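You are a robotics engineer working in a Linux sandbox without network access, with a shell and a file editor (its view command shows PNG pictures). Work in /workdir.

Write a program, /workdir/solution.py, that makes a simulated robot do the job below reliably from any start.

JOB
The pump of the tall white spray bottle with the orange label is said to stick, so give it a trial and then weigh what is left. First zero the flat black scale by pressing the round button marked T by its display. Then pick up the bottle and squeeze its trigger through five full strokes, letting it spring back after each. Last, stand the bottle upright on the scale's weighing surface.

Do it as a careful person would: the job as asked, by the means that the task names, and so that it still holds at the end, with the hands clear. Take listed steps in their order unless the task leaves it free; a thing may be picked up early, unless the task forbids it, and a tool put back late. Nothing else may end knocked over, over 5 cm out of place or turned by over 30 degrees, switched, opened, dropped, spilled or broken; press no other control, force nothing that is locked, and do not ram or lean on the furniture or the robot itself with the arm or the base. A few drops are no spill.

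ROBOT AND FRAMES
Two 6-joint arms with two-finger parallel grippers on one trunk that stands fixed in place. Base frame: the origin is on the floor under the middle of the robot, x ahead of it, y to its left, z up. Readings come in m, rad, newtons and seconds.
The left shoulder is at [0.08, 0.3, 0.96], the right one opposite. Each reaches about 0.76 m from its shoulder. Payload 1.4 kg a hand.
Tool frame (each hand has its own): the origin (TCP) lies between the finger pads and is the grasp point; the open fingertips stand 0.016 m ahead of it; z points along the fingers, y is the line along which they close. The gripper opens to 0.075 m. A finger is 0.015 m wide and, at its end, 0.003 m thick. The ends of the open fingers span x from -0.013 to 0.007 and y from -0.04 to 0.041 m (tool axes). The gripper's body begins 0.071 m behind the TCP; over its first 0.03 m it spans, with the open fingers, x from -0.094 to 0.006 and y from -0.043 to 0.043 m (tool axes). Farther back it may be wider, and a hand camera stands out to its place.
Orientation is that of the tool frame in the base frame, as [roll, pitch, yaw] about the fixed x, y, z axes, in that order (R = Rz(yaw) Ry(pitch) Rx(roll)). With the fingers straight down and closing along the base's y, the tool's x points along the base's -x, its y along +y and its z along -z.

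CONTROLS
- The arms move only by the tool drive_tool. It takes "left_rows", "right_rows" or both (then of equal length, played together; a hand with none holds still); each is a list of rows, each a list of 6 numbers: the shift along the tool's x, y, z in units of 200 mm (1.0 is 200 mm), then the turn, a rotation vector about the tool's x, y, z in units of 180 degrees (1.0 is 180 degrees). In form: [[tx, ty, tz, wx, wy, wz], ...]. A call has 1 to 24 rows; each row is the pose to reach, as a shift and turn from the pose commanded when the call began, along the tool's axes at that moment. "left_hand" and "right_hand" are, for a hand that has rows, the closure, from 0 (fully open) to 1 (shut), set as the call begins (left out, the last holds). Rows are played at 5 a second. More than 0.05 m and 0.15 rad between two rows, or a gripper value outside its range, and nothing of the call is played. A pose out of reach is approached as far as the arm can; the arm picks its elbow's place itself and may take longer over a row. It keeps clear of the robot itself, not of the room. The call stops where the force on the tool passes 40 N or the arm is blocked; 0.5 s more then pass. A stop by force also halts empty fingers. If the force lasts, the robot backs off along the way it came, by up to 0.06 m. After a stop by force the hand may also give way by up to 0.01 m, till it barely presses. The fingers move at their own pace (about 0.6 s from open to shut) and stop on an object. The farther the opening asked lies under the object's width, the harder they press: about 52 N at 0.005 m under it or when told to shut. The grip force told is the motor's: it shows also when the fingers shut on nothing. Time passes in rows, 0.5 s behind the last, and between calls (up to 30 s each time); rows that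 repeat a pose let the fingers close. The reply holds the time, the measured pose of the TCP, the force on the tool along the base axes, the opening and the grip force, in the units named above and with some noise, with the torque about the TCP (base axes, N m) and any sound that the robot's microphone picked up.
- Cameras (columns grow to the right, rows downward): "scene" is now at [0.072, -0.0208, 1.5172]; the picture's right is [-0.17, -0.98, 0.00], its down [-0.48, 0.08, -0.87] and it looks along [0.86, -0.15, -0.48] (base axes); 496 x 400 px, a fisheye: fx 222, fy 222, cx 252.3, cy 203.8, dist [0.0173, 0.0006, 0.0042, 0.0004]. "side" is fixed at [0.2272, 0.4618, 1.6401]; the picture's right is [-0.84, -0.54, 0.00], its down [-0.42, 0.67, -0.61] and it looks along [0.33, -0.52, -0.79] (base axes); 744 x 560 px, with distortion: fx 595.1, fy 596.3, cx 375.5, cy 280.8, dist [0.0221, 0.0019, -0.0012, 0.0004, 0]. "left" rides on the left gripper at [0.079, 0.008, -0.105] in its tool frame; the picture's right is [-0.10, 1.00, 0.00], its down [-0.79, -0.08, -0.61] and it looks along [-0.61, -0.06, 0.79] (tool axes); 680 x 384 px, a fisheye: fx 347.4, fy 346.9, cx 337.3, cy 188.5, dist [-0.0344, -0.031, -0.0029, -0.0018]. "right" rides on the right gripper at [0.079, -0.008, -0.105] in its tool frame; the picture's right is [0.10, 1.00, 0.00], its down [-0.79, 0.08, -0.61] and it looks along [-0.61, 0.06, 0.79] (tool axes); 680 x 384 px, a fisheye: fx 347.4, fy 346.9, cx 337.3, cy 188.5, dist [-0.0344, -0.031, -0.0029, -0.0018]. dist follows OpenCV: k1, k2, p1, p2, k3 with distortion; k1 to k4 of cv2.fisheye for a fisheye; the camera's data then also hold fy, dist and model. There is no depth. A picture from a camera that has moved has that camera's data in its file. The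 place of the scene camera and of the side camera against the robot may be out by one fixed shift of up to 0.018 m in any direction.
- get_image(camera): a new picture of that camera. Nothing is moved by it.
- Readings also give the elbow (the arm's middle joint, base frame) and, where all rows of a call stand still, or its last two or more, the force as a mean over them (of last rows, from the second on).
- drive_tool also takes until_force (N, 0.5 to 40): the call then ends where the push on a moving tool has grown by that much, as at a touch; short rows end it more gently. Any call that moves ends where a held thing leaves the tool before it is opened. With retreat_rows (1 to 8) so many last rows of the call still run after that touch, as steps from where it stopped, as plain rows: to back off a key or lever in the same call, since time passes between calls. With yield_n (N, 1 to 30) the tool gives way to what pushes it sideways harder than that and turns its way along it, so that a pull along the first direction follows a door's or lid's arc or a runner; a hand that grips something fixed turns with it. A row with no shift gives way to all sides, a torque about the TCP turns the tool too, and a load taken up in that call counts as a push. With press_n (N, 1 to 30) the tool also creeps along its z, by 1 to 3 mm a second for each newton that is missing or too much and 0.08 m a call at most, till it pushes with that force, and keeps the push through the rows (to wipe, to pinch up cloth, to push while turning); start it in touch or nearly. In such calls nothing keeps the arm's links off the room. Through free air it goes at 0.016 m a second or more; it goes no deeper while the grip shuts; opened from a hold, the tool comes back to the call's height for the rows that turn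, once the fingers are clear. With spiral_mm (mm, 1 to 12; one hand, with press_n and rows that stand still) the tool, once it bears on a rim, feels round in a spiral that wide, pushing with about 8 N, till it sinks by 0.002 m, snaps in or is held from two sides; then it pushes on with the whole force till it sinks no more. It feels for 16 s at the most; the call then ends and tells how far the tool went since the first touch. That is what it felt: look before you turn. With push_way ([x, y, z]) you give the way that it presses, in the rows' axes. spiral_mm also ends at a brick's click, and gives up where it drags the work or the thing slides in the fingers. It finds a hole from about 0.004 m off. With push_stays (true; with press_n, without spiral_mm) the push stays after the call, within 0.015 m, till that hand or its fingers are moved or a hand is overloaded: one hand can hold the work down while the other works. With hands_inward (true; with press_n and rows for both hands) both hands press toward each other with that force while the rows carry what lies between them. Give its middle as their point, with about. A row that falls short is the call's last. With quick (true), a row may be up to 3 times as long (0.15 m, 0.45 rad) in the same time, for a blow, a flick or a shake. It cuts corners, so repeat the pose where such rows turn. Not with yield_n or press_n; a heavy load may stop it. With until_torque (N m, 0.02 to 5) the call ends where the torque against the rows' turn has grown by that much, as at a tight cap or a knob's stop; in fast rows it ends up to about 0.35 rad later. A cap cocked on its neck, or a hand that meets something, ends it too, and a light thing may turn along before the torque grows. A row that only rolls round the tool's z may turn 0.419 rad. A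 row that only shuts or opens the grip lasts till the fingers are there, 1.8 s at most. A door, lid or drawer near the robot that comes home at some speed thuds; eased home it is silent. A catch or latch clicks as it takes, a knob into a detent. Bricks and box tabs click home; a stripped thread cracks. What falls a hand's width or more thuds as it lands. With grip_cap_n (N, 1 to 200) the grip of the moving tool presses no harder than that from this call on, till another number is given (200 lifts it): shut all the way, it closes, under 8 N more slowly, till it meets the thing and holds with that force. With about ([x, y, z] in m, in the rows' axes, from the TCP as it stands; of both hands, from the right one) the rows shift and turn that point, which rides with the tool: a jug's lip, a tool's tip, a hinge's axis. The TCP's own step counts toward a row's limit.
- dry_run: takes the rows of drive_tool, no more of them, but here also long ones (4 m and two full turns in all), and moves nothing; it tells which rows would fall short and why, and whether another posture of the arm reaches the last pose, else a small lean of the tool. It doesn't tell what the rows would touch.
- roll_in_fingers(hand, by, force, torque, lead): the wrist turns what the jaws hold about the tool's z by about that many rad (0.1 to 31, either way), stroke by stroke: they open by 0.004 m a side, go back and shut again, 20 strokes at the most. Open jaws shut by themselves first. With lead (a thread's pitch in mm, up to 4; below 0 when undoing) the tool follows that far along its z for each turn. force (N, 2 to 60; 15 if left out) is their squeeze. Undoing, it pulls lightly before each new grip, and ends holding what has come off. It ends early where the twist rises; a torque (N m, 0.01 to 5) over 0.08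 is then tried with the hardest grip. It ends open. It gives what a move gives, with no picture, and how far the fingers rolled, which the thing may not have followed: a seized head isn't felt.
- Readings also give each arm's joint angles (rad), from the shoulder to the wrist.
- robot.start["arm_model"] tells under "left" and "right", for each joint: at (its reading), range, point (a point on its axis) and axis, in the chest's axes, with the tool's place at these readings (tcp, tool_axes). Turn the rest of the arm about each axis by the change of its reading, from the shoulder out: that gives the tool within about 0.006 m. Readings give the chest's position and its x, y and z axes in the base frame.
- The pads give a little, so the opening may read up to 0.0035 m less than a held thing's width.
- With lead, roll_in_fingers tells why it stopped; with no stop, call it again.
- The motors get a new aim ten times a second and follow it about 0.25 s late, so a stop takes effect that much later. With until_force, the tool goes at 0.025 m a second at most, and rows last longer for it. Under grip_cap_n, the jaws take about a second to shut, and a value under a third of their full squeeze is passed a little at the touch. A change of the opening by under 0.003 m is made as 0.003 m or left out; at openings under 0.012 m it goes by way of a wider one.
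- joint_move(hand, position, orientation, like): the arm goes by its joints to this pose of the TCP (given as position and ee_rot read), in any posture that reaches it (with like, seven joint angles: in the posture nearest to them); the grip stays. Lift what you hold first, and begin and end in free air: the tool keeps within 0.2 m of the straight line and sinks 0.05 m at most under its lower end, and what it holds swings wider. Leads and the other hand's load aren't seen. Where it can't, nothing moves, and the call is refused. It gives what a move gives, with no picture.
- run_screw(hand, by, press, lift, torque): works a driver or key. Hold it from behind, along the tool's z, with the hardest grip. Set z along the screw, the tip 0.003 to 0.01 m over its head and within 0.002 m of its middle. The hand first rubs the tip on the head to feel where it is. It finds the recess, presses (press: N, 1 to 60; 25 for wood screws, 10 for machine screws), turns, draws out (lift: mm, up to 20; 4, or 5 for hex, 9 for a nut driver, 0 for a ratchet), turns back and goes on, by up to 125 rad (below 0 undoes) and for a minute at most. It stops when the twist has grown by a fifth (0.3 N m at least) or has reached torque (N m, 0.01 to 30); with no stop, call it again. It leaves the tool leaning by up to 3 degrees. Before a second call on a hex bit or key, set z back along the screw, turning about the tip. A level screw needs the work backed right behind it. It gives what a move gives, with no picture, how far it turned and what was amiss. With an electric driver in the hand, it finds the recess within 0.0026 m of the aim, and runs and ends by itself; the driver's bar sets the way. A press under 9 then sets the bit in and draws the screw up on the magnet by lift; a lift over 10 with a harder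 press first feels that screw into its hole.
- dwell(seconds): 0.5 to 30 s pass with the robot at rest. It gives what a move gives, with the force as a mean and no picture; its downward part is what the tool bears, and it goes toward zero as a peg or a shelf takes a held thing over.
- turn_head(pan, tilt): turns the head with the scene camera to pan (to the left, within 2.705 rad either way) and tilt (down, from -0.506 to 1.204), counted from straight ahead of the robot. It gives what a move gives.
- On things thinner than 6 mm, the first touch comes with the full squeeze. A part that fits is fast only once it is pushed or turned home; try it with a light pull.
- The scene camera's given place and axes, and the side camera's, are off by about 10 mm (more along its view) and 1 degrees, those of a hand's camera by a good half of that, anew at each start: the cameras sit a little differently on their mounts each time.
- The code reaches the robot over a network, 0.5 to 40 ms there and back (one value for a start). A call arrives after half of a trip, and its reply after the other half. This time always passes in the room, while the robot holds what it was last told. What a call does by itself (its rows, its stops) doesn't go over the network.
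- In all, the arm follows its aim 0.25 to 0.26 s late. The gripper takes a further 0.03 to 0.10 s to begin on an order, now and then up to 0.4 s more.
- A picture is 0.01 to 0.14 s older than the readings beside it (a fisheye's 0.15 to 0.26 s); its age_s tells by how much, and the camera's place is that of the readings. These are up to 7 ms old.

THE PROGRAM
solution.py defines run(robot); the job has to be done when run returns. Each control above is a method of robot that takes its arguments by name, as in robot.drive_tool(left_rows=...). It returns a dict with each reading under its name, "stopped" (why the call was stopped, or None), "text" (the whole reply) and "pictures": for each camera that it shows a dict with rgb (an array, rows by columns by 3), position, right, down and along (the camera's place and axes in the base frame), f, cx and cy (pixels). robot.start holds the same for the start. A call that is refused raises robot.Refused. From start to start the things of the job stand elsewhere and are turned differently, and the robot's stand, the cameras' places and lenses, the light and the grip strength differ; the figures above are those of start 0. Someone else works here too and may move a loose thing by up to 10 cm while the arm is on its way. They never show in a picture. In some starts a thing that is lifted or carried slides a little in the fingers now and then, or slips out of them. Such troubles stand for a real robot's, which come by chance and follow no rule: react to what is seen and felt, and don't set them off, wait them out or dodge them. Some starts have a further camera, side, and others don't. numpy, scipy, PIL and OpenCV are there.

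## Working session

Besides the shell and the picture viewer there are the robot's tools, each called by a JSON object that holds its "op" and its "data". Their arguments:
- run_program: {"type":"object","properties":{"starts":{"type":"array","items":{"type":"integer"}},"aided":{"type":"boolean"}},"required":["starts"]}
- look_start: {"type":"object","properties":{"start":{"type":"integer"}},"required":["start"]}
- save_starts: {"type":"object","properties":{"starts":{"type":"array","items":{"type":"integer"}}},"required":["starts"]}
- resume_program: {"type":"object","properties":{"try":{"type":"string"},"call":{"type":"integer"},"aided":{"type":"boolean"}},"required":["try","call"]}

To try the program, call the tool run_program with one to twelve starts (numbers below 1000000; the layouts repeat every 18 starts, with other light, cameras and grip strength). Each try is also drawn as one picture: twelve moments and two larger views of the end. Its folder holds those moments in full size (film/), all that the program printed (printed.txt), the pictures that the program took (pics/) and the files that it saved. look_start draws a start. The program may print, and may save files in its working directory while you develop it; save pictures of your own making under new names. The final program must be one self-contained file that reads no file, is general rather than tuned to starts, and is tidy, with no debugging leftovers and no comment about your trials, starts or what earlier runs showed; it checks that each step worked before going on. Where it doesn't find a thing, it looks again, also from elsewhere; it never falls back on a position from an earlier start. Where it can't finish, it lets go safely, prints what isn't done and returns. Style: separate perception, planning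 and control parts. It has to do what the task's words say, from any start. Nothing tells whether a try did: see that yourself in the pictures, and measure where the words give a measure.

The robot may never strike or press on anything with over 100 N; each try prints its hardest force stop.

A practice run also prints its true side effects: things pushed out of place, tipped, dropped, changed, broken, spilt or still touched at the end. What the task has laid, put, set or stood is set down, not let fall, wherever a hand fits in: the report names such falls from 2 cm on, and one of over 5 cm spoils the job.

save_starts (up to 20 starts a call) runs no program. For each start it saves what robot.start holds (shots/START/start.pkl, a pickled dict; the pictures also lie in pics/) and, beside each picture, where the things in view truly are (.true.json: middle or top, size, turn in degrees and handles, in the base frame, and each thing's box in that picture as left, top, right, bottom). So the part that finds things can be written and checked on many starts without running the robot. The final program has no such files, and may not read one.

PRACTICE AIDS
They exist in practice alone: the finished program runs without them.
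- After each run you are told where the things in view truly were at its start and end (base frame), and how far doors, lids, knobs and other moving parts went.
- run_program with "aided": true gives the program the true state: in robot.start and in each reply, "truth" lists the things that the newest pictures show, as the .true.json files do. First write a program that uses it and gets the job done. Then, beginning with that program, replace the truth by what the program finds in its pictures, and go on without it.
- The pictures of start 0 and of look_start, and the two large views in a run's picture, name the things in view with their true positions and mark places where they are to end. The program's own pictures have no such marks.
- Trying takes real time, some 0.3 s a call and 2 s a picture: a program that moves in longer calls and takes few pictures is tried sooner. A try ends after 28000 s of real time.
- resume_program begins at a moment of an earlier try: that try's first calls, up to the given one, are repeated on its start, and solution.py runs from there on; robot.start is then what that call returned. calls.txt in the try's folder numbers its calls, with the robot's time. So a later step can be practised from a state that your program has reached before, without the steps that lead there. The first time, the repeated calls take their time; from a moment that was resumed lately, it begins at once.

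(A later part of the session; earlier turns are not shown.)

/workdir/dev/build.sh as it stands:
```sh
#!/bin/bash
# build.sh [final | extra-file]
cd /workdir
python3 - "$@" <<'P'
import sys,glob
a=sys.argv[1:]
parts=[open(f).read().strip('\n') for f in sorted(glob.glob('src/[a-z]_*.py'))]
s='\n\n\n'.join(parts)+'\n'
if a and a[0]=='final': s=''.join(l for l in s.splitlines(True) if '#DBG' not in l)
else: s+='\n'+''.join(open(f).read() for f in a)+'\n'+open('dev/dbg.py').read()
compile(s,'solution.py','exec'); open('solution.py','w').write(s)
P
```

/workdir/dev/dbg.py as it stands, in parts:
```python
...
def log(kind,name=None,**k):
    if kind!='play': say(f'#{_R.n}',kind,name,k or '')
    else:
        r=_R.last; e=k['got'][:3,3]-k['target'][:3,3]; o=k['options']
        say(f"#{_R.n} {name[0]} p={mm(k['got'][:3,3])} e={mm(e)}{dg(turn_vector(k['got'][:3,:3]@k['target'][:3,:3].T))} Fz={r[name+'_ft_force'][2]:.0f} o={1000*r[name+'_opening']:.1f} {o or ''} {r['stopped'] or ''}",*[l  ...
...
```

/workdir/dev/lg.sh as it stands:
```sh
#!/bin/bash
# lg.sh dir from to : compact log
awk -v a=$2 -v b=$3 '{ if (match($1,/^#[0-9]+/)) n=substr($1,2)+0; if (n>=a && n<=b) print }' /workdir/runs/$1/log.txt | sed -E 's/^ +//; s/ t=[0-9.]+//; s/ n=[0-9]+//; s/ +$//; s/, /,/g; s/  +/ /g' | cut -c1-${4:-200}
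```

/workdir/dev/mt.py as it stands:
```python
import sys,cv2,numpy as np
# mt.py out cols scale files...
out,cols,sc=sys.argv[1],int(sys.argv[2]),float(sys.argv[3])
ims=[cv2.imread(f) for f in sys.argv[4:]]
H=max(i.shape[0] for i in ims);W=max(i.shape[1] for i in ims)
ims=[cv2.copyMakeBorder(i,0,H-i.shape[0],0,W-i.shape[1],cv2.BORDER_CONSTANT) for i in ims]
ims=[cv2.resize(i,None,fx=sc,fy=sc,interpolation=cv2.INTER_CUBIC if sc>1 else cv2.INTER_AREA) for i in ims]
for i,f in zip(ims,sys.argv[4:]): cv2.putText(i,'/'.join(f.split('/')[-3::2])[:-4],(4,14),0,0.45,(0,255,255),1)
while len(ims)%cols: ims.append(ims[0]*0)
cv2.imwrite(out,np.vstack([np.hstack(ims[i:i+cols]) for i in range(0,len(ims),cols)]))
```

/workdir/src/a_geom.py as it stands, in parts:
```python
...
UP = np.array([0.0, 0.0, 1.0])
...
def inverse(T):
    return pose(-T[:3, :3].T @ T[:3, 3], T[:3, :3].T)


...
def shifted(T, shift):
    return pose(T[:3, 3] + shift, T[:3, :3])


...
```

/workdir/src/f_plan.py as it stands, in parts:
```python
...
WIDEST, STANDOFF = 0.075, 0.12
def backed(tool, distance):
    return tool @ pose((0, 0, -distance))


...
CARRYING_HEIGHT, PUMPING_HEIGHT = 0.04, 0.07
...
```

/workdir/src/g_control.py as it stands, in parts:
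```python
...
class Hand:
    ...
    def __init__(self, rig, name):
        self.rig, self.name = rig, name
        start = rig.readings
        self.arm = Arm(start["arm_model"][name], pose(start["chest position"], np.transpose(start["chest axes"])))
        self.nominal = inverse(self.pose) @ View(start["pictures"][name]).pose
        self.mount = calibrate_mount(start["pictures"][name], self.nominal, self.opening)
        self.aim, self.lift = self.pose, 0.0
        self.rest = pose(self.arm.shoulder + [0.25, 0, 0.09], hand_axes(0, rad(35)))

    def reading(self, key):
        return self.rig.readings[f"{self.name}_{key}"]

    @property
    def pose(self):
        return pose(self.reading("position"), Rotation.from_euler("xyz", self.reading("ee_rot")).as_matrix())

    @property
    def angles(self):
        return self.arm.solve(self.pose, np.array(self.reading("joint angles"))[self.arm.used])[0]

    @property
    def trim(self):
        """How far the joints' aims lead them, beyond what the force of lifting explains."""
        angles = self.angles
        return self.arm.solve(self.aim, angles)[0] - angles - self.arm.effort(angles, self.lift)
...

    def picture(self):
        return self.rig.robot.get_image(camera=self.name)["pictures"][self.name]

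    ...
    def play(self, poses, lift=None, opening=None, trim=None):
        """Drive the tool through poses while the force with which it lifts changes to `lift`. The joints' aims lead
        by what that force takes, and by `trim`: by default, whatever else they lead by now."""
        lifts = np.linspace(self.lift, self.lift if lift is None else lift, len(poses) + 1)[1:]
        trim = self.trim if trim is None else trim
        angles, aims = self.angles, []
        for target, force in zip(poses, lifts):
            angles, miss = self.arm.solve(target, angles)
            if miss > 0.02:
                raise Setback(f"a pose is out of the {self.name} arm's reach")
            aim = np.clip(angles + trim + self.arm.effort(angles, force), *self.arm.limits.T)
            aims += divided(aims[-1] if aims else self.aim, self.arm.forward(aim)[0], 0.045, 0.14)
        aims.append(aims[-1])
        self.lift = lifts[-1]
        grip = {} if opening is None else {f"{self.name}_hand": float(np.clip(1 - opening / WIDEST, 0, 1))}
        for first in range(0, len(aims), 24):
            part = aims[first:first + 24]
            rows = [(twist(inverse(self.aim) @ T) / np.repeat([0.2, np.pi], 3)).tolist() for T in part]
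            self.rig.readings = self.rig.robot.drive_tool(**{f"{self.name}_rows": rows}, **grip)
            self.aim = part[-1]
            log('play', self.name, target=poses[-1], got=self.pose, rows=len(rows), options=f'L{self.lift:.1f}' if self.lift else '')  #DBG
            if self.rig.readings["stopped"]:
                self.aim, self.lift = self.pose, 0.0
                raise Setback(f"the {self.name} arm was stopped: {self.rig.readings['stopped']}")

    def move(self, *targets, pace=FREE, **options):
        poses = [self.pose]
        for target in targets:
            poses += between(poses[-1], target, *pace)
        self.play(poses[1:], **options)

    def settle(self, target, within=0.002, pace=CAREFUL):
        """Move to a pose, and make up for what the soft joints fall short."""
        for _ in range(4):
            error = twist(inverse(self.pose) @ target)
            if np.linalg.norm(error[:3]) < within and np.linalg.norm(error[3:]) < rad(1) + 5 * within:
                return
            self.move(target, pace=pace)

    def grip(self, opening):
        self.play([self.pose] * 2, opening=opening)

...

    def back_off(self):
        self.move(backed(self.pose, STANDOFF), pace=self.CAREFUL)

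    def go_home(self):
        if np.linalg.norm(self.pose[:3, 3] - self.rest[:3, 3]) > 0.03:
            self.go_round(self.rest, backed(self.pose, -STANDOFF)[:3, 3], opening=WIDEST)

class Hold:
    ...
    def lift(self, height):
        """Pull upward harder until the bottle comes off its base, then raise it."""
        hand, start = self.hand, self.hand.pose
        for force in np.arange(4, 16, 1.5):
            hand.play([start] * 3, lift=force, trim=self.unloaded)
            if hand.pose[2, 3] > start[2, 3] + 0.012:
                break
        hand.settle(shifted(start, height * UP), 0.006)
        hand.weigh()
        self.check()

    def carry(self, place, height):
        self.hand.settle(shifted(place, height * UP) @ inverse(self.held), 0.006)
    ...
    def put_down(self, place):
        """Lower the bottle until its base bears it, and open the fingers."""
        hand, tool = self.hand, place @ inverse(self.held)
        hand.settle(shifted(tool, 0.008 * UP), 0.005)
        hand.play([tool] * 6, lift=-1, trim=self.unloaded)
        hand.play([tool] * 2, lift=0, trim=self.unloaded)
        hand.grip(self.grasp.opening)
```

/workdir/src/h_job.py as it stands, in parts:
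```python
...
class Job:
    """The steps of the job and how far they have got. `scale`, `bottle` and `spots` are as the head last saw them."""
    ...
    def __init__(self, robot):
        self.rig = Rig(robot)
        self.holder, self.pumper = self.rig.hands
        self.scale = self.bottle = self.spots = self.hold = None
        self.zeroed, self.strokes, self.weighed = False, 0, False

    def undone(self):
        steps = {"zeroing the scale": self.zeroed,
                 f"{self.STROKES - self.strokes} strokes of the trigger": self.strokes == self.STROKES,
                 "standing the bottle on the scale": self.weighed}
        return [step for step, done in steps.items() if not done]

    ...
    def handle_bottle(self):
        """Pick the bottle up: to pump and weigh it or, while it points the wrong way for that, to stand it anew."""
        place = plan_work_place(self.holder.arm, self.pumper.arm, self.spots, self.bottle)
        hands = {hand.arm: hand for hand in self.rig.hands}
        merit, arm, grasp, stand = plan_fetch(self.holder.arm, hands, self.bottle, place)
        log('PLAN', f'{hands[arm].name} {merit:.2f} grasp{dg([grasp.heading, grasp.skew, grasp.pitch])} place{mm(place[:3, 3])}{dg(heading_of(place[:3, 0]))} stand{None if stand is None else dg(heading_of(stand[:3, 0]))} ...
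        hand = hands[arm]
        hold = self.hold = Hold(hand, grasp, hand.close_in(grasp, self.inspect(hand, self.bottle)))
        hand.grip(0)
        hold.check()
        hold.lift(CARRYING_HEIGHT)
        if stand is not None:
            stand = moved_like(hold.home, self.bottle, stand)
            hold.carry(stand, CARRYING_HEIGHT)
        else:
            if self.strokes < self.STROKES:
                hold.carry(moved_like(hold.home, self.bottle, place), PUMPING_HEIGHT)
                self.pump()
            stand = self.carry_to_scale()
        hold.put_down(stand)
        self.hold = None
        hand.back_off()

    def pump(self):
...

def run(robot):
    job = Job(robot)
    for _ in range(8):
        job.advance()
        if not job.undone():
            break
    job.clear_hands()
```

View /workdir/runs/006_start0/film.png

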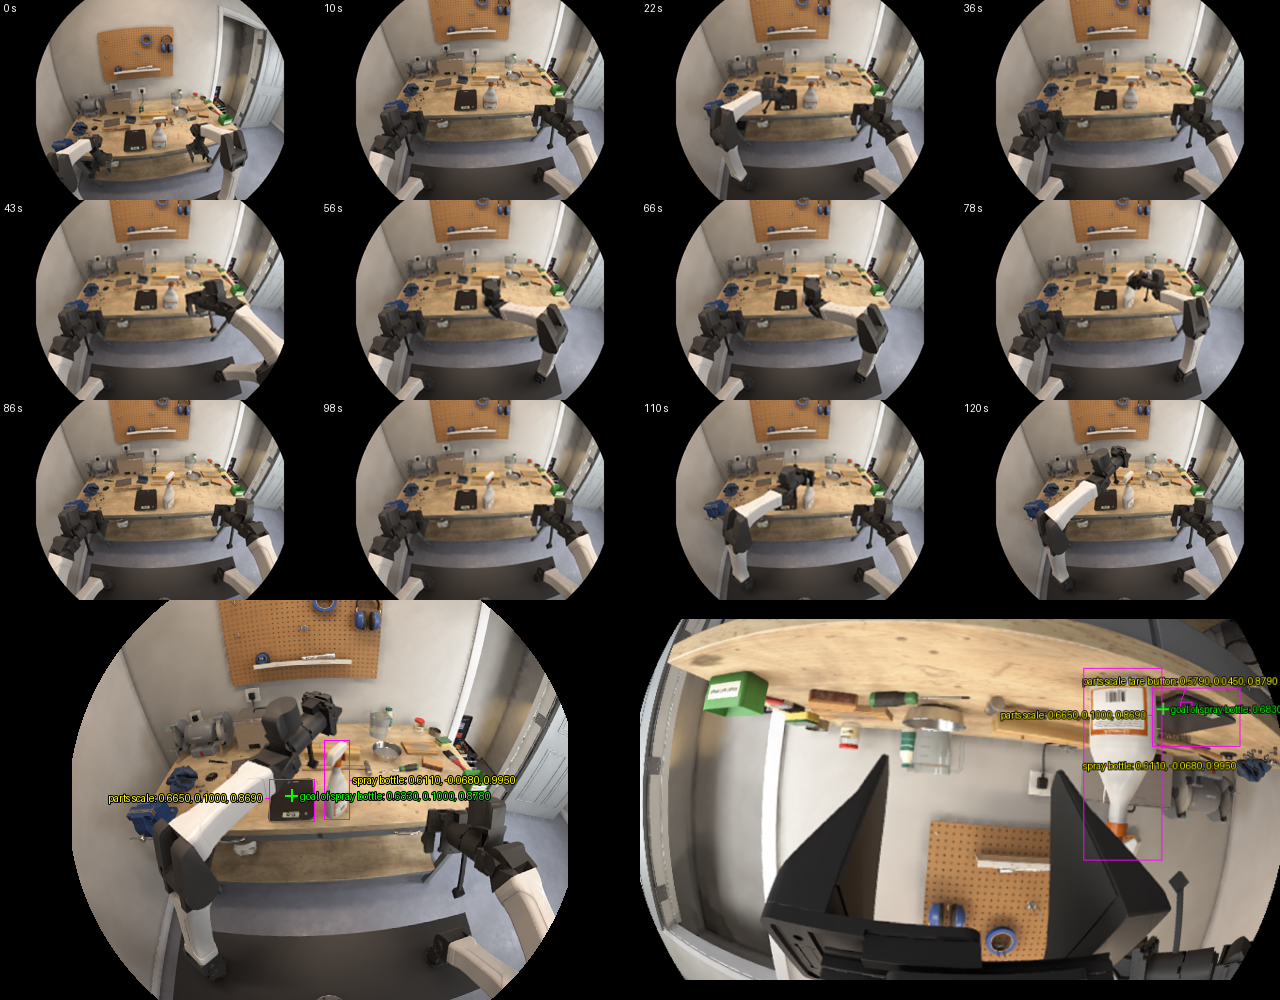

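```bash
cd /workdir && rm -f v/a.png && python3 dev/mt.py v/a.png 2 0.7 runs/006_start0/fit_0{64,66,71,74,76,51}_bottle.jpg && python3 - <<'P'
import pickle
c=pickle.load(open('/workdir/runs/006_start0/calls.pkl','rb'))
for k,a,r in c[74:]:
    print(k,r.get('t'),r.get('left_opening'),r.get('left_grip_force'),r.get('left_ft_force'),r.get('heard'),[ (t['centre'],t['tilt'],t['foot_top_z']) for t in r.get('truth',[]) if t['name']=='spray bottle'])
print(c[-1][2]['text'][:1500])
P
```

```text
get_image None None None None None [([0.609, -0.069, 0.995], 0, [0.86, 1.13])]
drive_tool 112.0 0.0241 52.1 [-4.2, 2.3, 0.3] None [([0.609, -0.069, 0.995], 0, [0.86, 1.13])]
get_image None None None None None [([0.609, -0.069, 0.995], 0, [0.86, 1.13])]
drive_tool 113.5 0.0238 52.2 [-10.3, 6.1, -6.0] None [([0.609, -0.069, 0.995], 0, [0.86, 1.13])]
drive_tool 114.8 0.0238 52.2 [-4.0, 2.9, -4.3] None [([0.609, -0.069, 0.995], 1, [0.86, 1.131])]
drive_tool 116.1 0.0238 51.9 [-1.9, 2.0, -5.5] None [([0.609, -0.069, 0.995], 1, [0.86, 1.131])]
drive_tool 117.5 0.0238 51.5 [8.3, -5.4, -3.1] None [([0.609, -0.069, 0.995], 1, [0.86, 1.131])]
drive_tool 118.8 0.0238 51.7 [2.7, -0.3, -8.2] None [([0.612, -0.072, 1.003], 2, [0.866, 1.139])]
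drive_tool 120.5 0.0 36.5 [0.5, -0.3, 1.1] None [([0.611, -0.068, 0.995], 1, [0.86, 1.13])]
t: 120.5
left_position: [0.6085, -0.0592, 1.2398]
left_ee_rot: [0.065, 1.353, -0.63]
left_ft_force: [0.5, -0.3, 1.1]
left_wrist_torque: [0.03, 0.02, 0.01]
left_opening: 0.0
left_grip_force: 36.5
left_joint angles: [0.539, 0.586, 0.0, 1.021, -0.257, 1.417, 0.019]
left_elbow: [0.2021, 0.2149, 1.1799]
right_position: [0.3318, -0.2974, 1.0514]
right_ee_rot: [-3.14, 0.972, -3.131]
right_ft_force: [0.3, 0.2, -0.6]
right_wrist_torque: [0.0, 0.01, -0.03]
right_opening: 0.0749
right_grip_force: 0.0
right_joint angles: [0.012, -0.686, 0.0, 2.262, 0.593, 1.574, 0.002]
right_elbow: [-0.0869, -0.3021, 1.164]
left joints allow a turn about the tool's z of: [1.92, -1.92]
chest position: [0.0, -0.0, 0.9601]
chest axes: [[1.0, 0.0, 0.0], [0.0, 1.0, 0.0], [0.0, 0.0, 1.0]]
head pan, tilt: [-0.051, 0.815]
stopped in row 4 (left hand): the held thing left the tool; the commanded pose is now the measured one
```

View /workdir/v/a.png

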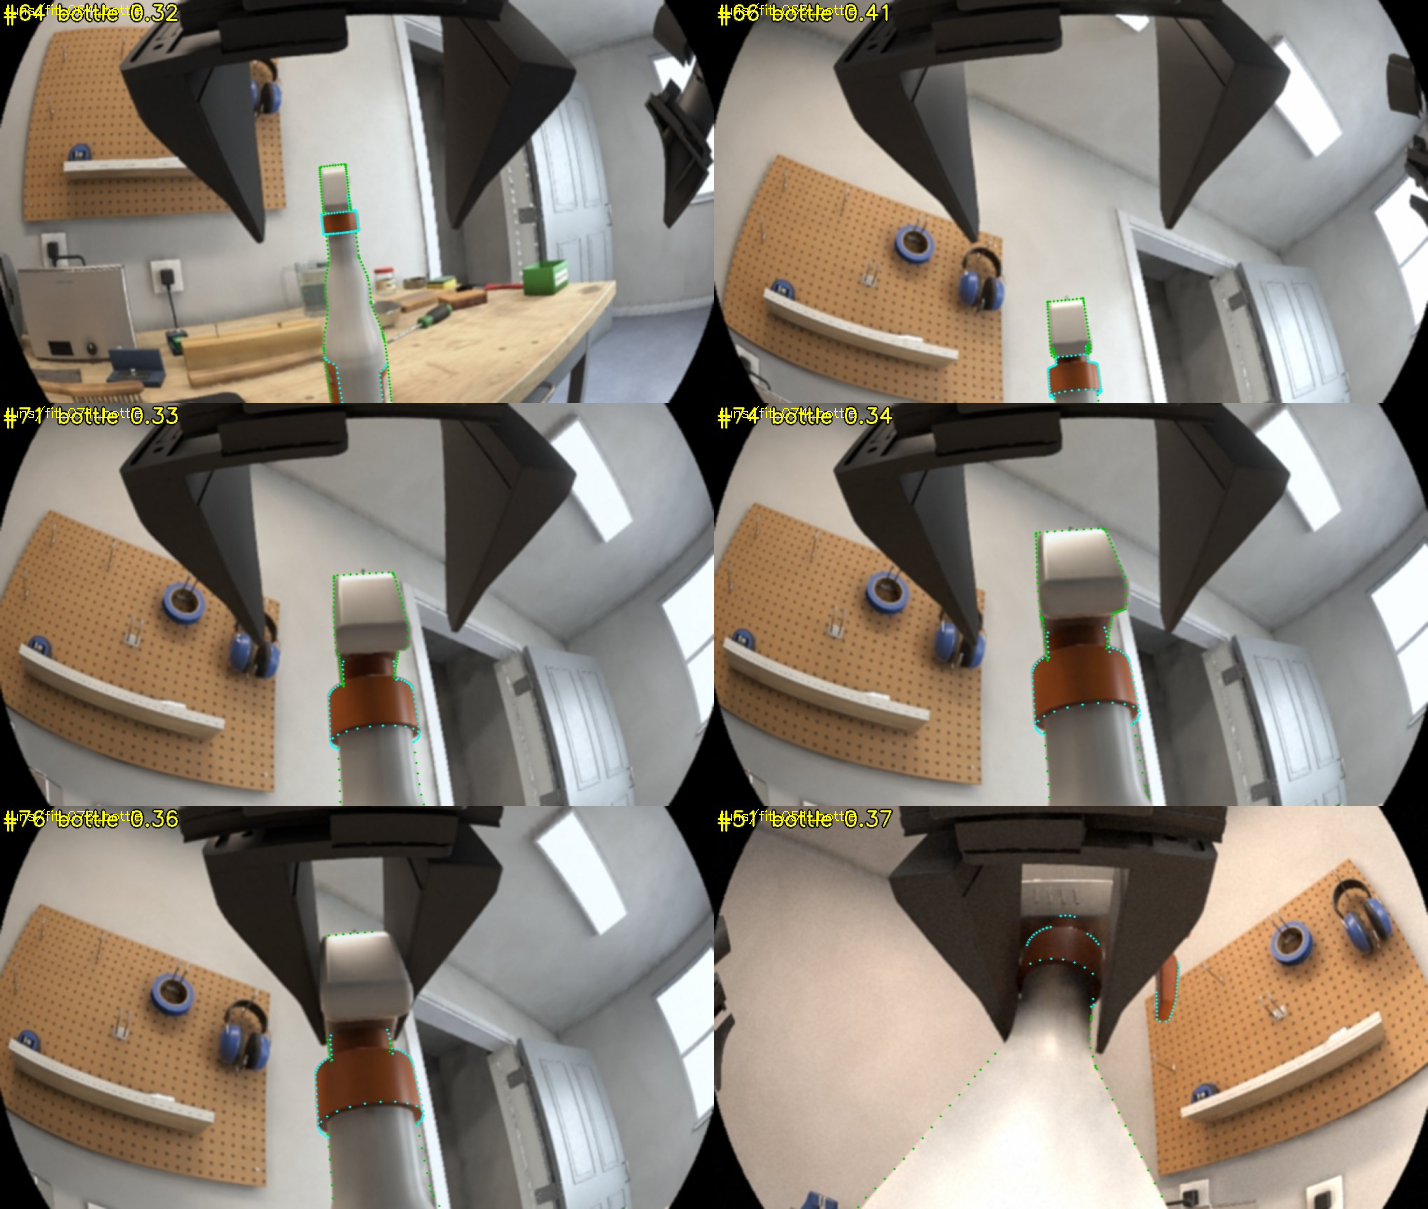

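```bash
cd /workdir && cat > dev/ed.py <<'P'
def sub(f,a,b,n=1):
    f=[x for x in __import__('glob').glob('/workdir/src/*.py') if x.split('/')[-1][0]==f][0] if len(f)==1 else f
    s=open(f).read(); assert s.count(a)==n,(f,s.count(a),a); open(f,'w').write(s.replace(a,b))
P
python3 - <<'P'
exec(open('dev/ed.py').read())
sub('g','''    def back_off(self):
        self.move(backed(self.pose, STANDOFF), pace=self.CAREFUL)

    def go_home(self):
        if np.linalg.norm(self.pose[:3, 3] - self.rest[:3, 3]) > 0.03:
''','''    def withdraw(self):
        """Let go of what is between the fingers, and draw them straight back."""
        self.lift = 0.0
        if 0.005 < self.opening < self.span - 0.004:
            self.grip(self.span)
        if not self.at_rest:
            self.move(backed(self.pose, STANDOFF), pace=self.CAREFUL)

    def go_home(self):
        if not self.at_rest:
''')
sub('g','''    def picture(self):''','''    @property
    def at_rest(self):
        return np.linalg.norm(self.pose[:3, 3] - self.rest[:3, 3]) < 0.03

    def picture(self):''')
sub('g',"self.aim, self.lift = self.pose, 0.0\n        self.rest","self.aim, self.lift, self.span = self.pose, 0.0, WIDEST\n        self.rest")
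sub('g',"        self.lift = lifts[-1]\n","        self.lift, self.span = lifts[-1], opening or self.span\n")
sub('g','''bears it, and open the fingers."""''','''bears it, and let go of it."""''')
sub('g',"        hand.grip(self.grasp.opening)\n","        hand.withdraw()\n")
sub('h',"        self.hold = None\n        hand.back_off()\n","        self.hold = None\n")
sub('h',"        hand.back_off()\n","        hand.withdraw()\n")
s=open('src/h_job.py').read()
s=s[:s.index('\n\ndef run(robot)')]+'''
    def let_go(self):
        """After a setback: stand a held bottle back where it came from, and draw both hands back."""
        hold, self.hold = self.hold, None
        steps = [hand.withdraw for hand in self.rig.hands if hold is None or hand is not hold.hand]
        if hold is not None:
            steps += [hold.put_back, hold.hand.withdraw]
        for step in steps:
            self.attempt(step)

    def attempt(self, step):
        try:
            step()
            return True
        except (Setback, self.rig.robot.Refused) as setback:
            print(f"Setback: {setback}")
            log('SETBACK', setback)  #DBG
            return False


def run(robot):
    job = Job(robot)
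    for _ in range(8):
        if not job.attempt(job.advance):
            job.let_go()
        if not job.undone():
            break
    job.attempt(job.clear_hands)
    print("Not done: " + ", ".join(job.undone()) if job.undone() else "Done.")
'''
open('src/h_job.py','w').write(s)
sub('h',"        hold.put_down(stand)\n        self.hold = None\n","        hold.put_down(stand)\n        self.hold = None\n        hand.withdraw()\n")
sub('g','''bears it, and let go of it."""''','''bears it."""''')
sub('g',"trim=self.unloaded)\n        hand.withdraw()\n",'''trim=self.unloaded)

    def put_back(self):
        if self.grips:
            if np.linalg.norm((self.bottle - self.home)[:2, 3]) > 0.02:
                self.hand.settle(shifted(self.home, CARRYING_HEIGHT * UP) @ inverse(self.held), 0.01)
            self.put_down(self.home)
''')
P
dev/build.sh
```

```text
(no output)
```

{"op": "run_program", "data": {"starts": [0,1], "aided": true}}

```text
start 0: the program ran to its end; ended at 415 s after 226 calls; force stops 0; side effects: spray tipped; spray on the floor; spray was dropped, not set down; spray bottle was let fall 87 cm into its place; picture: runs/007_start0/film.png
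truly, at the start (base frame, m): parts scale tare button middle [0.579, 0.045, 0.879], slid to -0.0 (shut 0.0, open 0.002); spray bottle middle [0.587, -0.079, 0.995], turned 82.0 degrees; spray bottle trigger middle [0.582, -0.116, 1.085], turned to -0.0 degrees (shut 0.0, open 20.0); parts scale pan top [0.683, 0.1, 0.878], turned -90.0 degrees; big nut middle [0.6, 0.48, 0.864], turned -50.0 degrees; parts scale middle [0.665, 0.1, 0.869], turned -90.0 degrees; long bolt middle [0.641, 0.531, 0.865], turned 20.0 degrees; big nut middle [0.692, 0.505, 0.864], turned -70.0 degrees; big nut middle [0.71, 0.485, 0.864], turned -90.0 degrees; long bolt middle [0.697, 0.568, 0.865], turned -138.0 degrees; right workbench drawer middle [0.779, -0.369, 0.735], slid to 0.0 (shut 0.0, open 0.544); wire brush middle [0.806, 0.27, 0.88], turned -88.0 degrees; long bolt middle [0.748, 0.518, 0.865], turned -98.0 degrees; left workbench drawer middle [0.779, 0.369, 0.735], slid to 0.0 (shut 0.0, open 0.544); vice jaw middle [0.535, 0.7, 0.93], slid to 0.0 (shut 0.0, open 0.08); cross screwdriver middle [0.825, -0.38, 0.875], turned 98.0 degrees
truly, at the end (base frame, m): parts scale tare button middle [0.579, 0.045, 0.879], slid to -0.0 (shut 0.0, open 0.002); spray bottle middle [0.372, -0.148, 0.027], turned 58.0 degrees; spray bottle trigger middle [0.429, -0.227, 0.025], turned to -0.0 degrees (shut 0.0, open 20.0); parts scale pan top [0.683, 0.1, 0.878], turned -90.0 degrees; big nut middle [0.6, 0.48, 0.864], turned -50.0 degrees; long bolt middle [0.641, 0.531, 0.865], turned 20.0 degrees; parts scale middle [0.665, 0.1, 0.869], turned -90.0 degrees
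truly, parts that move: parts scale tare button slides from 0 (shut) to 2 (open) mm: -0 at the start, -0 to 1.6 on the way, -0 at the end; spray bottle trigger turns from 0 (shut) to 20 (open) degrees: -0 at the start, -0 to -0 on the way, -0 at the end; right workbench drawer slides from 0 (shut) to 544 (open) mm: 0 at the start, 0 to 0 on the way, 0 at the end; left workbench drawer slides from 0 (shut) to 544 (open) mm: 0 at the start, 0 to 0 on the way, 0 at the end; vice jaw slides from 0 (shut) to 80 (open) mm: 0 at the start, 0 to 0 on the way, 0 at the end; vice screw bar turns from 0 (shut) to 200 (open) degrees: 0 at the start, 0 to 0 on the way, 0 at the end; bracket bolt turns from 0 (shut) to 200 (open) degrees: 0 at the start, 0 to 0 on the way, 0 at the end; started nail slides from 0 (shut) to 24 (open) mm: 0 at the start, 0 to 0 on the way, 0 at the end
Setback: the scale or the bottle was not found
Setback: the scale or the bottle was not found
Setback: the scale or the bottle was not found
Setback: the scale or the bottle was not found
Setback: the scale or the bottle was not found
Setback: the scale or the bottle was not found
Not done: 5 strokes of the trigger, standing the bottle on the scale
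calls 226 t=415 cpu=153

start 1: the program ran to its end; ended at 286 s after 212 calls; force stops 0; side effects: none; picture: runs/007_start1/film.png
truly, at the start (base frame, m): parts scale tare button middle [0.579, 0.045, 0.879], slid to -0.0 (shut 0.0, open 0.002); spray bottle middle [0.634, -0.199, 0.995], turned -106.0 degrees; spray bottle trigger middle [0.644, -0.163, 1.085], turned to -0.0 degrees (shut 0.0, open 20.0); parts scale pan top [0.683, 0.1, 0.878], turned -90.0 degrees; big nut middle [0.6, 0.48, 0.864], turned -50.0 degrees; long bolt middle [0.641, 0.531, 0.865], turned 20.0 degrees; parts scale middle [0.665, 0.1, 0.869], turned -90.0 degrees; big nut middle [0.692, 0.505, 0.864], turned -70.0 degrees; big nut middle [0.71, 0.485, 0.864], turned -90.0 degrees; long bolt middle [0.697, 0.568, 0.865], turned -138.0 degrees; wire brush middle [0.806, 0.27, 0.88], turned -88.0 degrees; long bolt middle [0.748, 0.518, 0.865], turned -98.0 degrees; left workbench drawer middle [0.779, 0.369, 0.735], slid to 0.0 (shut 0.0, open 0.544); right workbench drawer middle [0.779, -0.369, 0.735], slid to 0.0 (shut 0.0, open 0.544); vice jaw middle [0.535, 0.7, 0.93], slid to 0.0 (shut 0.0, open 0.08); cross screwdriver middle [0.825, -0.38, 0.875], turned 98.0 degrees
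truly, at the end (base frame, m): parts scale tare button middle [0.579, 0.045, 0.879], slid to -0.0 (shut 0.0, open 0.002); spray bottle middle [0.69, 0.1, 1.013], turned 171.0 degrees; spray bottle trigger middle [0.726, 0.095, 1.103], turned to -0.0 degrees (shut 0.0, open 20.0); parts scale pan top [0.683, 0.1, 0.878], turned -90.0 degrees; big nut middle [0.6, 0.48, 0.864], turned -50.0 degrees; long bolt middle [0.641, 0.531, 0.865], turned 20.0 degrees; parts scale middle [0.665, 0.1, 0.869], turned -90.0 degrees; vice screw bar middle [0.46, 0.7, 0.906], turned to 0.0 degrees (shut 0.0, open 200.0); big nut middle [0.692, 0.505, 0.864], turned -70.0 degrees
truly, parts that move: parts scale tare button slides from 0 (shut) to 2 (open) mm: -0 at the start, -0 to 2 on the way, -0 at the end; spray bottle trigger turns from 0 (shut) to 20 (open) degrees: -0 at the start, -0 to 20 on the way, -0 at the end; left workbench drawer slides from 0 (shut) to 544 (open) mm: 0 at the start, 0 to 0 on the way, 0 at the end; right workbench drawer slides from 0 (shut) to 544 (open) mm: 0 at the start, 0 to 0 on the way, 0 at the end; vice jaw slides from 0 (shut) to 80 (open) mm: 0 at the start, 0 to 0 on the way, 0 at the end; vice screw bar turns from 0 (shut) to 200 (open) degrees: 0 at the start, 0 to 0 on the way, 0 at the end; bracket bolt turns from 0 (shut) to 200 (open) degrees: 0 at the start, 0 to 0 on the way, 0 at the end; started nail slides from 0 (shut) to 24 (open) mm: 0 at the start, 0 to 0 on the way, 0 at the end
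Setback: the right arm was stopped: stopped in row 4 (right hand): the held thing left the tool; the commanded pose is now the measured one
Setback: the right arm was stopped: stopped in row 4 (right hand): the held thing left the tool; the commanded pose is now the measured one
Done.
calls 212 t=286 cpu=47
```

```bash
cd /workdir && dev/lg.sh 007_start0 26 66 150 | grep -v 'scene'; echo; dev/lg.sh 007_start1 24 140 150 | grep -E 'PLAN|SETB| L[0-9-]|held|tcp|stop'
```

```text
#26 r p=[403 -171 1067] e=[-4 -8 0][-0 1 -0] Fz=-2 o=74.9
#27 SEE bottle m=0.46 s=527 [582 -66 1076] up[-2 -2] h[-96] TRUE [587 -79] y-98 t0 f0
#27 PLAN right 0.77 grasp[90 0 0] place[620 -85 856][-35] stand[-35]
#28 r p=[406 -162 1068] e=[-0 1 2][0 -0 0] Fz=0 o=74.9
#29 SEE bottle m=0.48 s=521 [583 -67 1076] up[-2 -2] h[-96] TRUE [587 -79] y-98 t0 f0
#30 r p=[459 -53 1066] e=[-0 1 -4][-0 0 0] Fz=-0 o=50.2
#31 SEE bottle m=0.51 s=395 [587 -71 1072] up[-0 -2] h[-95] TRUE [587 -79] y-98 t0 f0
#32 r p=[527 -65 1073] e=[-1 1 3][-0 -1 -0] Fz=-0 o=50.2
#33 r p=[530 -66 1069] e=[1 -0 -0][-0 0 0] Fz=-1 o=50.2
#34 SEE bottle m=0.52 s=451 [588 -76 1071] up[1 -2] h[-95] TRUE [587 -79] y-98 t0 f0
#35 r p=[562 -74 1072] e=[-1 0 2][0 -0 -0] Fz=-1 o=50.2
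#36 r p=[564 -74 1070] e=[-0 0 0][-0 0 -0] Fz=-1 o=50.2
#37 SEE bottle m=0.47 s=429 [587 -78 1070] up[0 -1] h[-95] TRUE [587 -79] y-98 t0 f0
#38 r p=[584 -78 1066] e=[1 -0 -3][0 0 0] Fz=-0 o=50.2
#39 r p=[584 -78 1066] e=[1 -0 -2][-0 0 0] Fz=-1 o=50.2
#40 r p=[584 -78 1066] e=[1 -0 -2][-1 0 0] Fz=1 o=50.2
#41 r p=[584 -78 1066] e=[1 0 -2][-0 0 0] Fz=0 o=50.2
#42 SEE bottle m=0.42 s=363 [586 -78 1070] up[0 -1] h[-94] TRUE [587 -79] y-98 t0 f0
#42 tcp in bottle [-1 -2 196][1 0 -0]
#43 r p=[584 -78 1066] e=[-0 -0 0][0 -0 -0] Fz=2 o=32.3
#44 SEE bottle m=0.44 s=314 [586 -78 1070] up[0 -1] h[-95] TRUE [587 -79] y-98 t0 f0
#44 held [0 -2 196][0 0 -0]
#45 r p=[584 -77 1068] e=[-0 1 2][0 -0 -0] Fz=-2 o=32.3 L4.0
#46 r p=[584 -77 1069] e=[-0 1 3][0 -0 -0] Fz=-4 o=32.3 L5.5
#47 r p=[584 -78 1070] e=[-0 0 4][0 -1 -0] Fz=-6 o=32.3 L7.0
#48 r p=[585 -77 1081] e=[1 1 14][2 -3 -0] Fz=-2 o=32.3 L8.5
#49 r p=[584 -78 1089] e=[-0 0 -17][-1 1 -0] Fz=-13 o=32.3 L8.5
#50 r p=[584 -77 1108] e=[0 1 2][0 0 0] Fz=-10 o=33.7 L8.5
#51 SEE bottle m=0.25 s=196 [578 -75 1099] up[1 -1] h[-89] TRUE [577 -70] y-115 t10 f19
#51 SEE bottle m=0.34 s=277 [582 -75 1096] up[3 -5] h[-100] TRUE [577 -70] y-115 t10 f19
#51 held [1 2 212][-5 -3 -3]
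#52 r p=[615 -75 1140] e=[-5 -0 18][0 -2 -0] Fz=-11 o=33.3 L7.6
#53 r p=[620 -76 1123] e=[0 -1 1][-0 0 0] Fz=-9 o=33.3 L7.6
#54 SEE bottle m=0.29 s=253 [621 -73 1112] up[3 2] h[-38] TRUE [621 -71] y-48 t8 f34
#54 held [0 -3 211][-9 -6 -4]
#55 r p=[618 -78 1094] e=[1 0 5][-0 -0 -0] Fz=-4 o=33.3 L7.6
#56 r p=[617 -78 1090] e=[1 -0 1][0 -0 -0] Fz=-5 o=33.3 L7.6
#57 r p=[615 -77 1080] e=[-1 1 -1][-0 -0 0] Fz=0 o=33.3 L-1.0
#58 r p=[614 -75 1081] e=[-2 3 -0][0 -0 1] Fz=0 o=33.3
#59 r p=[613 -75 1082] e=[-1 0 1][0 -0 0] Fz=0 o=50.2
#60 r p=[570 -184 1059] e=[6 0 -11][0 1 -1] Fz=-1 o=50.2
#61 r p=[333 -302 1058] e=[3 -2 8][0 -3 -0] Fz=0 o=74.9 heard: thud
#64 r p=[439 -446 1065] e=[-3 2 0][0 0 0] Fz=-2 o=74.9
#65 SEE bottle m=0.12 s=88 [609 -544 1024] up[0 1] h[153] TRUE [372 -148] y-122 t91 f-865
#65 SEE bottle m=0.18 s=93 [548 -544 1027] up[0 0] h[-30] TRUE [372 -148] y-122 t91 f-865
#66 r p=[332 -301 1056] e=[2 -0 6][-0 -1 -1] Fz=-2 o=74.9

#25 PLAN right 0.62 grasp[0 -10 0] place[615 -75 860][-35] stand[-15]
#36 tcp in bottle [-5 1 252][-0 -1 -0]
#38 held [-5 0 252][-8 -3 -0]
#39 r p=[631 -195 1121] e=[1 -0 1][0 -0 -0] Fz=-5 o=24.0 L4.0
#40 r p=[631 -194 1122] e=[1 1 2][-0 -0 -0] Fz=-4 o=24.0 L5.5
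#41 r p=[632 -195 1123] e=[1 0 3][0 -0 -1] Fz=-6 o=24.0 L7.0
#42 r p=[632 -194 1123] e=[2 0 4][-0 -1 -0] Fz=-10 o=24.0 L8.5
#43 r p=[628 -194 1181] e=[-2 1 62][-1 -13 -1] Fz=-1 o=0.0 L10.0 stopped in row 4 (right hand): the held thing left the tool; the commanded pose is no
#43 SETBACK the right arm was stopped: stopped in row 4 (right hand): the held thing left the tool; the commanded pose is now the measured one
#49 PLAN right 0.73 grasp[0 0 0] place[625 -75 861][-35] stand[-25]
#60 tcp in bottle [-5 0 252][-0 -1 -0]
#62 held [-5 0 252][1 -1 -0]
#63 r p=[642 -197 1120] e=[-0 0 2][-0 -0 -0] Fz=-5 o=24.0 L4.0
#64 r p=[642 -197 1121] e=[-0 -0 2][-0 -0 -0] Fz=-5 o=24.0 L5.5
#65 r p=[643 -197 1122] e=[1 -0 3][0 -0 -0] Fz=-7 o=24.0 L7.0
#66 r p=[643 -197 1166] e=[0 -0 48][-1 -10 -0] Fz=-1 o=0.0 L8.5 stopped in row 4 (right hand): the held thing left the tool; the commanded pose is now
#66 SETBACK the right arm was stopped: stopped in row 4 (right hand): the held thing left the tool; the commanded pose is now the measured one
#72 PLAN right 0.70 grasp[0 0 0] place[615 -95 860][-36] stand[-26]
#84 tcp in bottle [-5 -0 254][0 -2 -1]
#86 held [-5 0 254][2 -2 -1]
#87 r p=[647 -194 1123] e=[-0 1 2][-0 0 0] Fz=-8 o=24.0 L4.0
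#88 r p=[647 -195 1124] e=[-0 1 2][-0 -0 -0] Fz=-3 o=24.0 L5.5
#89 r p=[647 -195 1125] e=[-0 0 4][-0 -0 -0] Fz=-4 o=24.0 L7.0
#90 r p=[648 -195 1127] e=[1 0 6][-0 -1 -0] Fz=-8 o=24.0 L8.5
#91 r p=[648 -195 1130] e=[1 0 9][-0 -2 -0] Fz=-9 o=24.0 L10.0
#92 r p=[649 -195 1135] e=[2 0 14][-0 -3 -0] Fz=-9 o=24.0 L11.5
#93 r p=[643 -194 1174] e=[-4 1 12][-0 -2 0] Fz=-10 o=24.0 L11.5
#94 r p=[644 -195 1168] e=[-3 1 7][-0 -1 0] Fz=-8 o=24.0 L11.5
#95 r p=[646 -195 1160] e=[-1 0 -1][-0 0 0] Fz=-9 o=24.0 L11.5
#96 held [-5 0 254][2 -2 -0]
#97 r p=[613 -117 1154] e=[7 -6 -7][1 0 10] Fz=-11 o=23.7 L7.6
#98 r p=[609 -110 1155] e=[3 1 -6][1 -0 1] Fz=-10 o=23.7 L7.6
#99 r p=[607 -109 1160] e=[1 2 -1][1 -0 -0] Fz=-10 o=23.7 L7.6
#100 held [-5 -0 259][0 -3 1]
#101 r p=[608 -107 1131] e=[3 4 -2][-0 0 -0] Fz=-5 o=23.7 L7.6
#102 r p=[606 -110 1131] e=[1 1 -2][-0 0 -0] Fz=-6 o=23.7 L7.6
#103 r p=[606 -109 1127] e=[1 2 1][-1 0 -0] Fz=4 o=23.7 L-1.0
#111 PLAN left 0.86 grasp[0 0 -10] place[615 -85 859][-36] standNone
#127 tcp in bottle [-4 -1 255][1 -0 -0]
#129 held [-2 -0 257][1 0 0]
#130 l p=[610 -127 1137] e=[1 1 3][-0 -0 0] Fz=-4 o=24.0 L4.0
#131 l p=[610 -127 1138] e=[1 1 4][-0 -0 0] Fz=-5 o=24.0 L5.5
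#132 l p=[610 -128 1140] e=[0 0 5][-0 -0 -0] Fz=-7 o=24.0 L7.0
#133 l p=[610 -128 1141] e=[-0 0 7][-0 -1 -0] Fz=-7 o=24.0 L8.5
#134 l p=[609 -128 1148] e=[-1 0 13][-1 -2 -0] Fz=-9 o=24.0 L10.0
#135 l p=[608 -127 1188] e=[-2 1 13][-2 -2 -0] Fz=-9 o=24.0 L10.0
#136 l p=[609 -127 1180] e=[-1 1 6][-0 -0 0] Fz=-10 o=24.0 L10.0
#137 l p=[610 -127 1177] e=[0 1 2][-0 -0 -0] Fz=-8 o=24.0 L10.0
#138 held [-2 -0 256][6 1 -0]
#139 l p=[613 -100 1188] e=[7 -4 -17][1 1 0] Fz=-7 o=23.7 L7.7
#140 l p=[607 -96 1202] e=[1 -1 -3][0 0 0] Fz=-6 o=23.7 L7.7
```

```bash
cd /workdir && dev/lg.sh 007_start1 141 212 130 | sed -E 's/ Fz=-?[0-9]+//; s/SEE //; s/ p=\[[-0-9 ]+\]//'; python3 - <<'P'
import pickle
for d,a,b,h in(('007_start1',39,44,'right'),('007_start1',63,67,'right'),('007_start0',46,62,'right')):
  c=pickle.load(open(f'/workdir/runs/{d}/calls.pkl','rb'))
  for i in range(a,b):
    k,_,r=c[i]
    if k=='drive_tool': print(i,r.get('t'),r.get(h+'_grip_force'),r.get('heard'),[ (t['centre'],t['yaw'],t['tilt'],t['foot_top_z'][0]) for t in r.get('truth',[]) if t['name']=='spray bottle'])
P
```

```text
#141 bottle m=0.36 s=249 [608 -102 1142] up[0 2] h[-40] TRUE [618 -106] y-39 t2 f55
#141 held [-4 2 260][2 0 -1]
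#142 r e=[-3 -4 -4][-0 1 -0] o=74.6
#143 bottle m=0.45 s=336 [620 -104 1125] up[1 -2] h[-40] TRUE [618 -106] y-39 t2 f55
#144 r e=[-1 -2 1][-0 -0 0] o=74.6
#145 r e=[1 1 3][0 -0 -0] o=74.6
#146 r e=[1 0 3][0 -0 -0] o=74.6
#147 r e=[0 0 2][0 -0 0] o=74.6
#148 bottle m=0.45 s=449 [617 -100 1127] up[1 -3] h[-40] TRUE [617 -106] y-39 t2 f55
#149 r e=[-2 -1 -4][0 -0 0] o=74.6
#150 r e=[0 -1 -1][0 0 -0] o=74.6
#151 bottle m=0.41 s=474 [615 -98 1127] up[2 -3] h[-40] TRUE [617 -105] y-39 t2 f55
#152 r e=[-1 1 1][-0 0 0] o=74.6
#153 bottle m=0.36 s=381 [615 -98 1126] up[2 -3] h[-40] TRUE [617 -105] y-39 t2 f55
#153 tcp in bottle [14 -5 199][0 0 -0]
#154 r e=[-2 3 -0][1 1 1] o=51.8 heard: click
#155 r e=[0 0 0][0 0 0] o=51.8
#157 r e=[4 -5 0][-0 -0 -1] o=74.9
#158 r e=[0 0 0][0 0 0] o=74.9
#159 bottle m=0.37 s=394 [615 -97 1127] up[1 -2] h[-40] TRUE [618 -105] y-39 t2 f54
#159 tcp in bottle [17 -5 199]
#160 r e=[0 -0 1][-0 -0 -0] o=74.9
#161 r e=[-2 3 1][1 0 1] o=52.2 heard: click
#162 r e=[0 0 0][0 0 -0] o=52.2
#164 r e=[2 -4 0][-0 -1 -1] o=74.9
#165 r e=[0 0 0][-0 -0 -0] o=74.9
#166 bottle m=0.36 s=390 [614 -97 1127] up[1 -2] h[-40] TRUE [618 -106] y-40 t1 f55
#166 tcp in bottle [15 -5 201]
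#167 r e=[0 0 2][0 -0 0] o=74.9
#168 r e=[-2 3 -1][0 1 1] o=51.8 heard: click
#169 r e=[-0 0 0][-0 0 0] o=51.8
#171 r e=[3 -3 -1][-1 -1 -1] o=74.9
#172 r e=[0 0 -0][-0 0 0] o=74.9
#173 bottle m=0.36 s=387 [615 -97 1125] up[1 -2] h[-40] TRUE [619 -106] y-40 t1 f54
#173 tcp in bottle [15 -5 200]
#174 r e=[-2 3 0][1 1 1] o=51.8 heard: click
#175 r e=[0 0 -0][0 0 0] o=51.8
#177 r e=[3 -4 1][-0 -1 -1] o=74.9
#178 r e=[-0 0 -0][-0 0 0] o=74.9
#179 bottle m=0.35 s=380 [615 -97 1125] up[1 -1] h[-41] TRUE [619 -107] y-40 t1 f54
#179 tcp in bottle [15 -5 201]
#180 r e=[0 3 -5][-0 0 1] o=74.9
#181 r e=[1 2 -6][-0 1 0] o=74.9
#182 r e=[0 1 -5][-0 1 -0] o=74.9
#183 r e=[0 -0 -2][0 0 -0] o=74.9
#184 r e=[-2 1 1][0 1 0] o=51.5 heard: click
#185 r e=[0 0 0][-0 -0 -0] o=51.5
#187 r e=[2 -3 1][-0 -1 -1] o=74.6
#188 r e=[0 0 0][0 -0 -0] o=74.6
#189 bottle m=0.37 s=412 [613 -100 1126] up[0 -1] h[-41] TRUE [618 -109] y-41 t0 f55
#189 tcp in bottle [16 -3 197]
#190 r e=[0 1 0][0 0 0] o=74.6
#191 r e=[0 3 2][-0 -0 0] o=74.6
#192 r e=[0 -2 4][0 -1 0] o=74.6
#193 l e=[1 0 -3][0 1 0] o=23.7 L7.7
#194 bottle m=0.37 s=235 [674 105 1134] up[-3 5] h[-10] TRUE [684 102] y-9 t2 f48
#194 held [-5 0 260][1 3 -0]
#195 r e=[-2 -0 2][-0 -1 -1] o=74.6
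#196 bottle m=0.52 s=392 [682 101 1123] up[-4 -0] h[-12] TRUE [684 102] y-9 t2 f48
#196 scale m=0.79 s=585 [592 55 888] up[-2 -1] h[-2]
#196 off [-1 -4 35][-0 -2 1]
#197 l e=[-9 3 21][-1 -2 0] o=23.7 L7.7
#198 l e=[1 0 -5][-0 0 0] o=23.7 L7.7
#199 l e=[1 -1 -1][-0 -0 -0] o=23.7 L7.7
#200 l e=[2 -2 -4][0 1 -0] o=23.7 L-1.0
#201 l e=[2 -2 -3][0 0 -0] o=23.7
#202 l e=[-0 -0 -0][0 -0 -0] o=74.9
#203 l e=[3 0 -8][0 1 -0] o=74.9
#204 l e=[1 -1 2][0 -1 0] o=74.9
#205 r e=[-0 3 1][-0 1 1] o=74.6
#207 scenescale m=0.74 s=213 [582 64 878] up[-0 -0] h[1]
#207 scenebottle m=0.39 s=113 [704 122 1063] up[0 -0] h[-9] TRUE [690 100] y-9 t0 f18
#208 l e=[-2 5 1][0 0 0] o=74.9
#209 bottle m=0.39 s=388 [685 99 1100] up[-1 5] h[-9] TRUE [690 100] y-9 t0 f18
#210 l e=[-1 -1 1][-0 -0 -0] o=74.9
#211 bottle m=0.43 s=333 [687 104 1098] up[-2 5] h[-8] TRUE [690 100] y-9 t0 f18
#211 scale m=0.74 s=647 [591 26 901] up[-1 5] h[1]
#211 on pan [-0 3 3][0 -9]
#212 l e=[2 -2 -1][-0 1 -0] o=74.9
39 57.3 56.8 None [([0.635, -0.199, 0.995], -116.0, 1, 0.86)]
40 58.6 56.5 None [([0.635, -0.198, 0.995], -116.0, 1, 0.86)]
41 59.9 56.8 None [([0.636, -0.198, 0.996], -116.0, 1, 0.86)]
42 61.2 56.4 None [([0.638, -0.199, 0.996], -116.0, 1, 0.86)]
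43 62.7 43.4 None [([0.648, -0.201, 0.995], -116.0, 1, 0.86)]
63 92.7 57.6 None [([0.647, -0.2, 0.995], -115.0, 0, 0.86)]
64 94.1 56.7 None [([0.647, -0.2, 0.995], -115.0, 0, 0.86)]
65 95.4 57.1 None [([0.647, -0.199, 0.995], -115.0, 0, 0.86)]
66 96.7 41.8 None [([0.651, -0.199, 0.995], -114.0, 0, 0.86)]
46 65.3 52.2 None [([0.587, -0.079, 0.995], 82.0, 0, 0.86)]
47 66.6 52.1 None [([0.587, -0.079, 0.995], 82.0, 0, 0.86)]
48 67.9 51.8 None [([0.589, -0.077, 0.996], 73.0, 2, 0.859)]
49 69.0 51.8 None [([0.581, -0.08, 1.004], 73.0, 5, 0.865)]
50 70.2 51.9 None [([0.577, -0.07, 1.018], 65.0, 10, 0.879)]
52 75.5 52.1 None [([0.619, -0.07, 1.052], 131.0, 6, 0.913)]
53 76.6 51.6 None [([0.621, -0.071, 1.035], 132.0, 8, 0.894)]
55 78.0 52.0 None [([0.622, -0.07, 1.007], 135.0, 5, 0.867)]
56 79.0 52.0 None [([0.622, -0.07, 1.004], 136.0, 5, 0.864)]
57 80.9 51.7 None [([0.62, -0.07, 0.997], 136.0, 5, 0.858)]
58 82.0 52.0 None [([0.619, -0.07, 0.997], 136.0, 5, 0.858)]
59 83.3 0.0 None [([0.621, -0.07, 0.997], 136.0, 5, 0.857)]
60 86.1 0.1 None [([0.588, -0.131, 0.994], 164.0, 22, 0.856)]
61 90.0 0.2 thud [([0.372, -0.148, 0.027], 58.0, 91, -0.005)]
```

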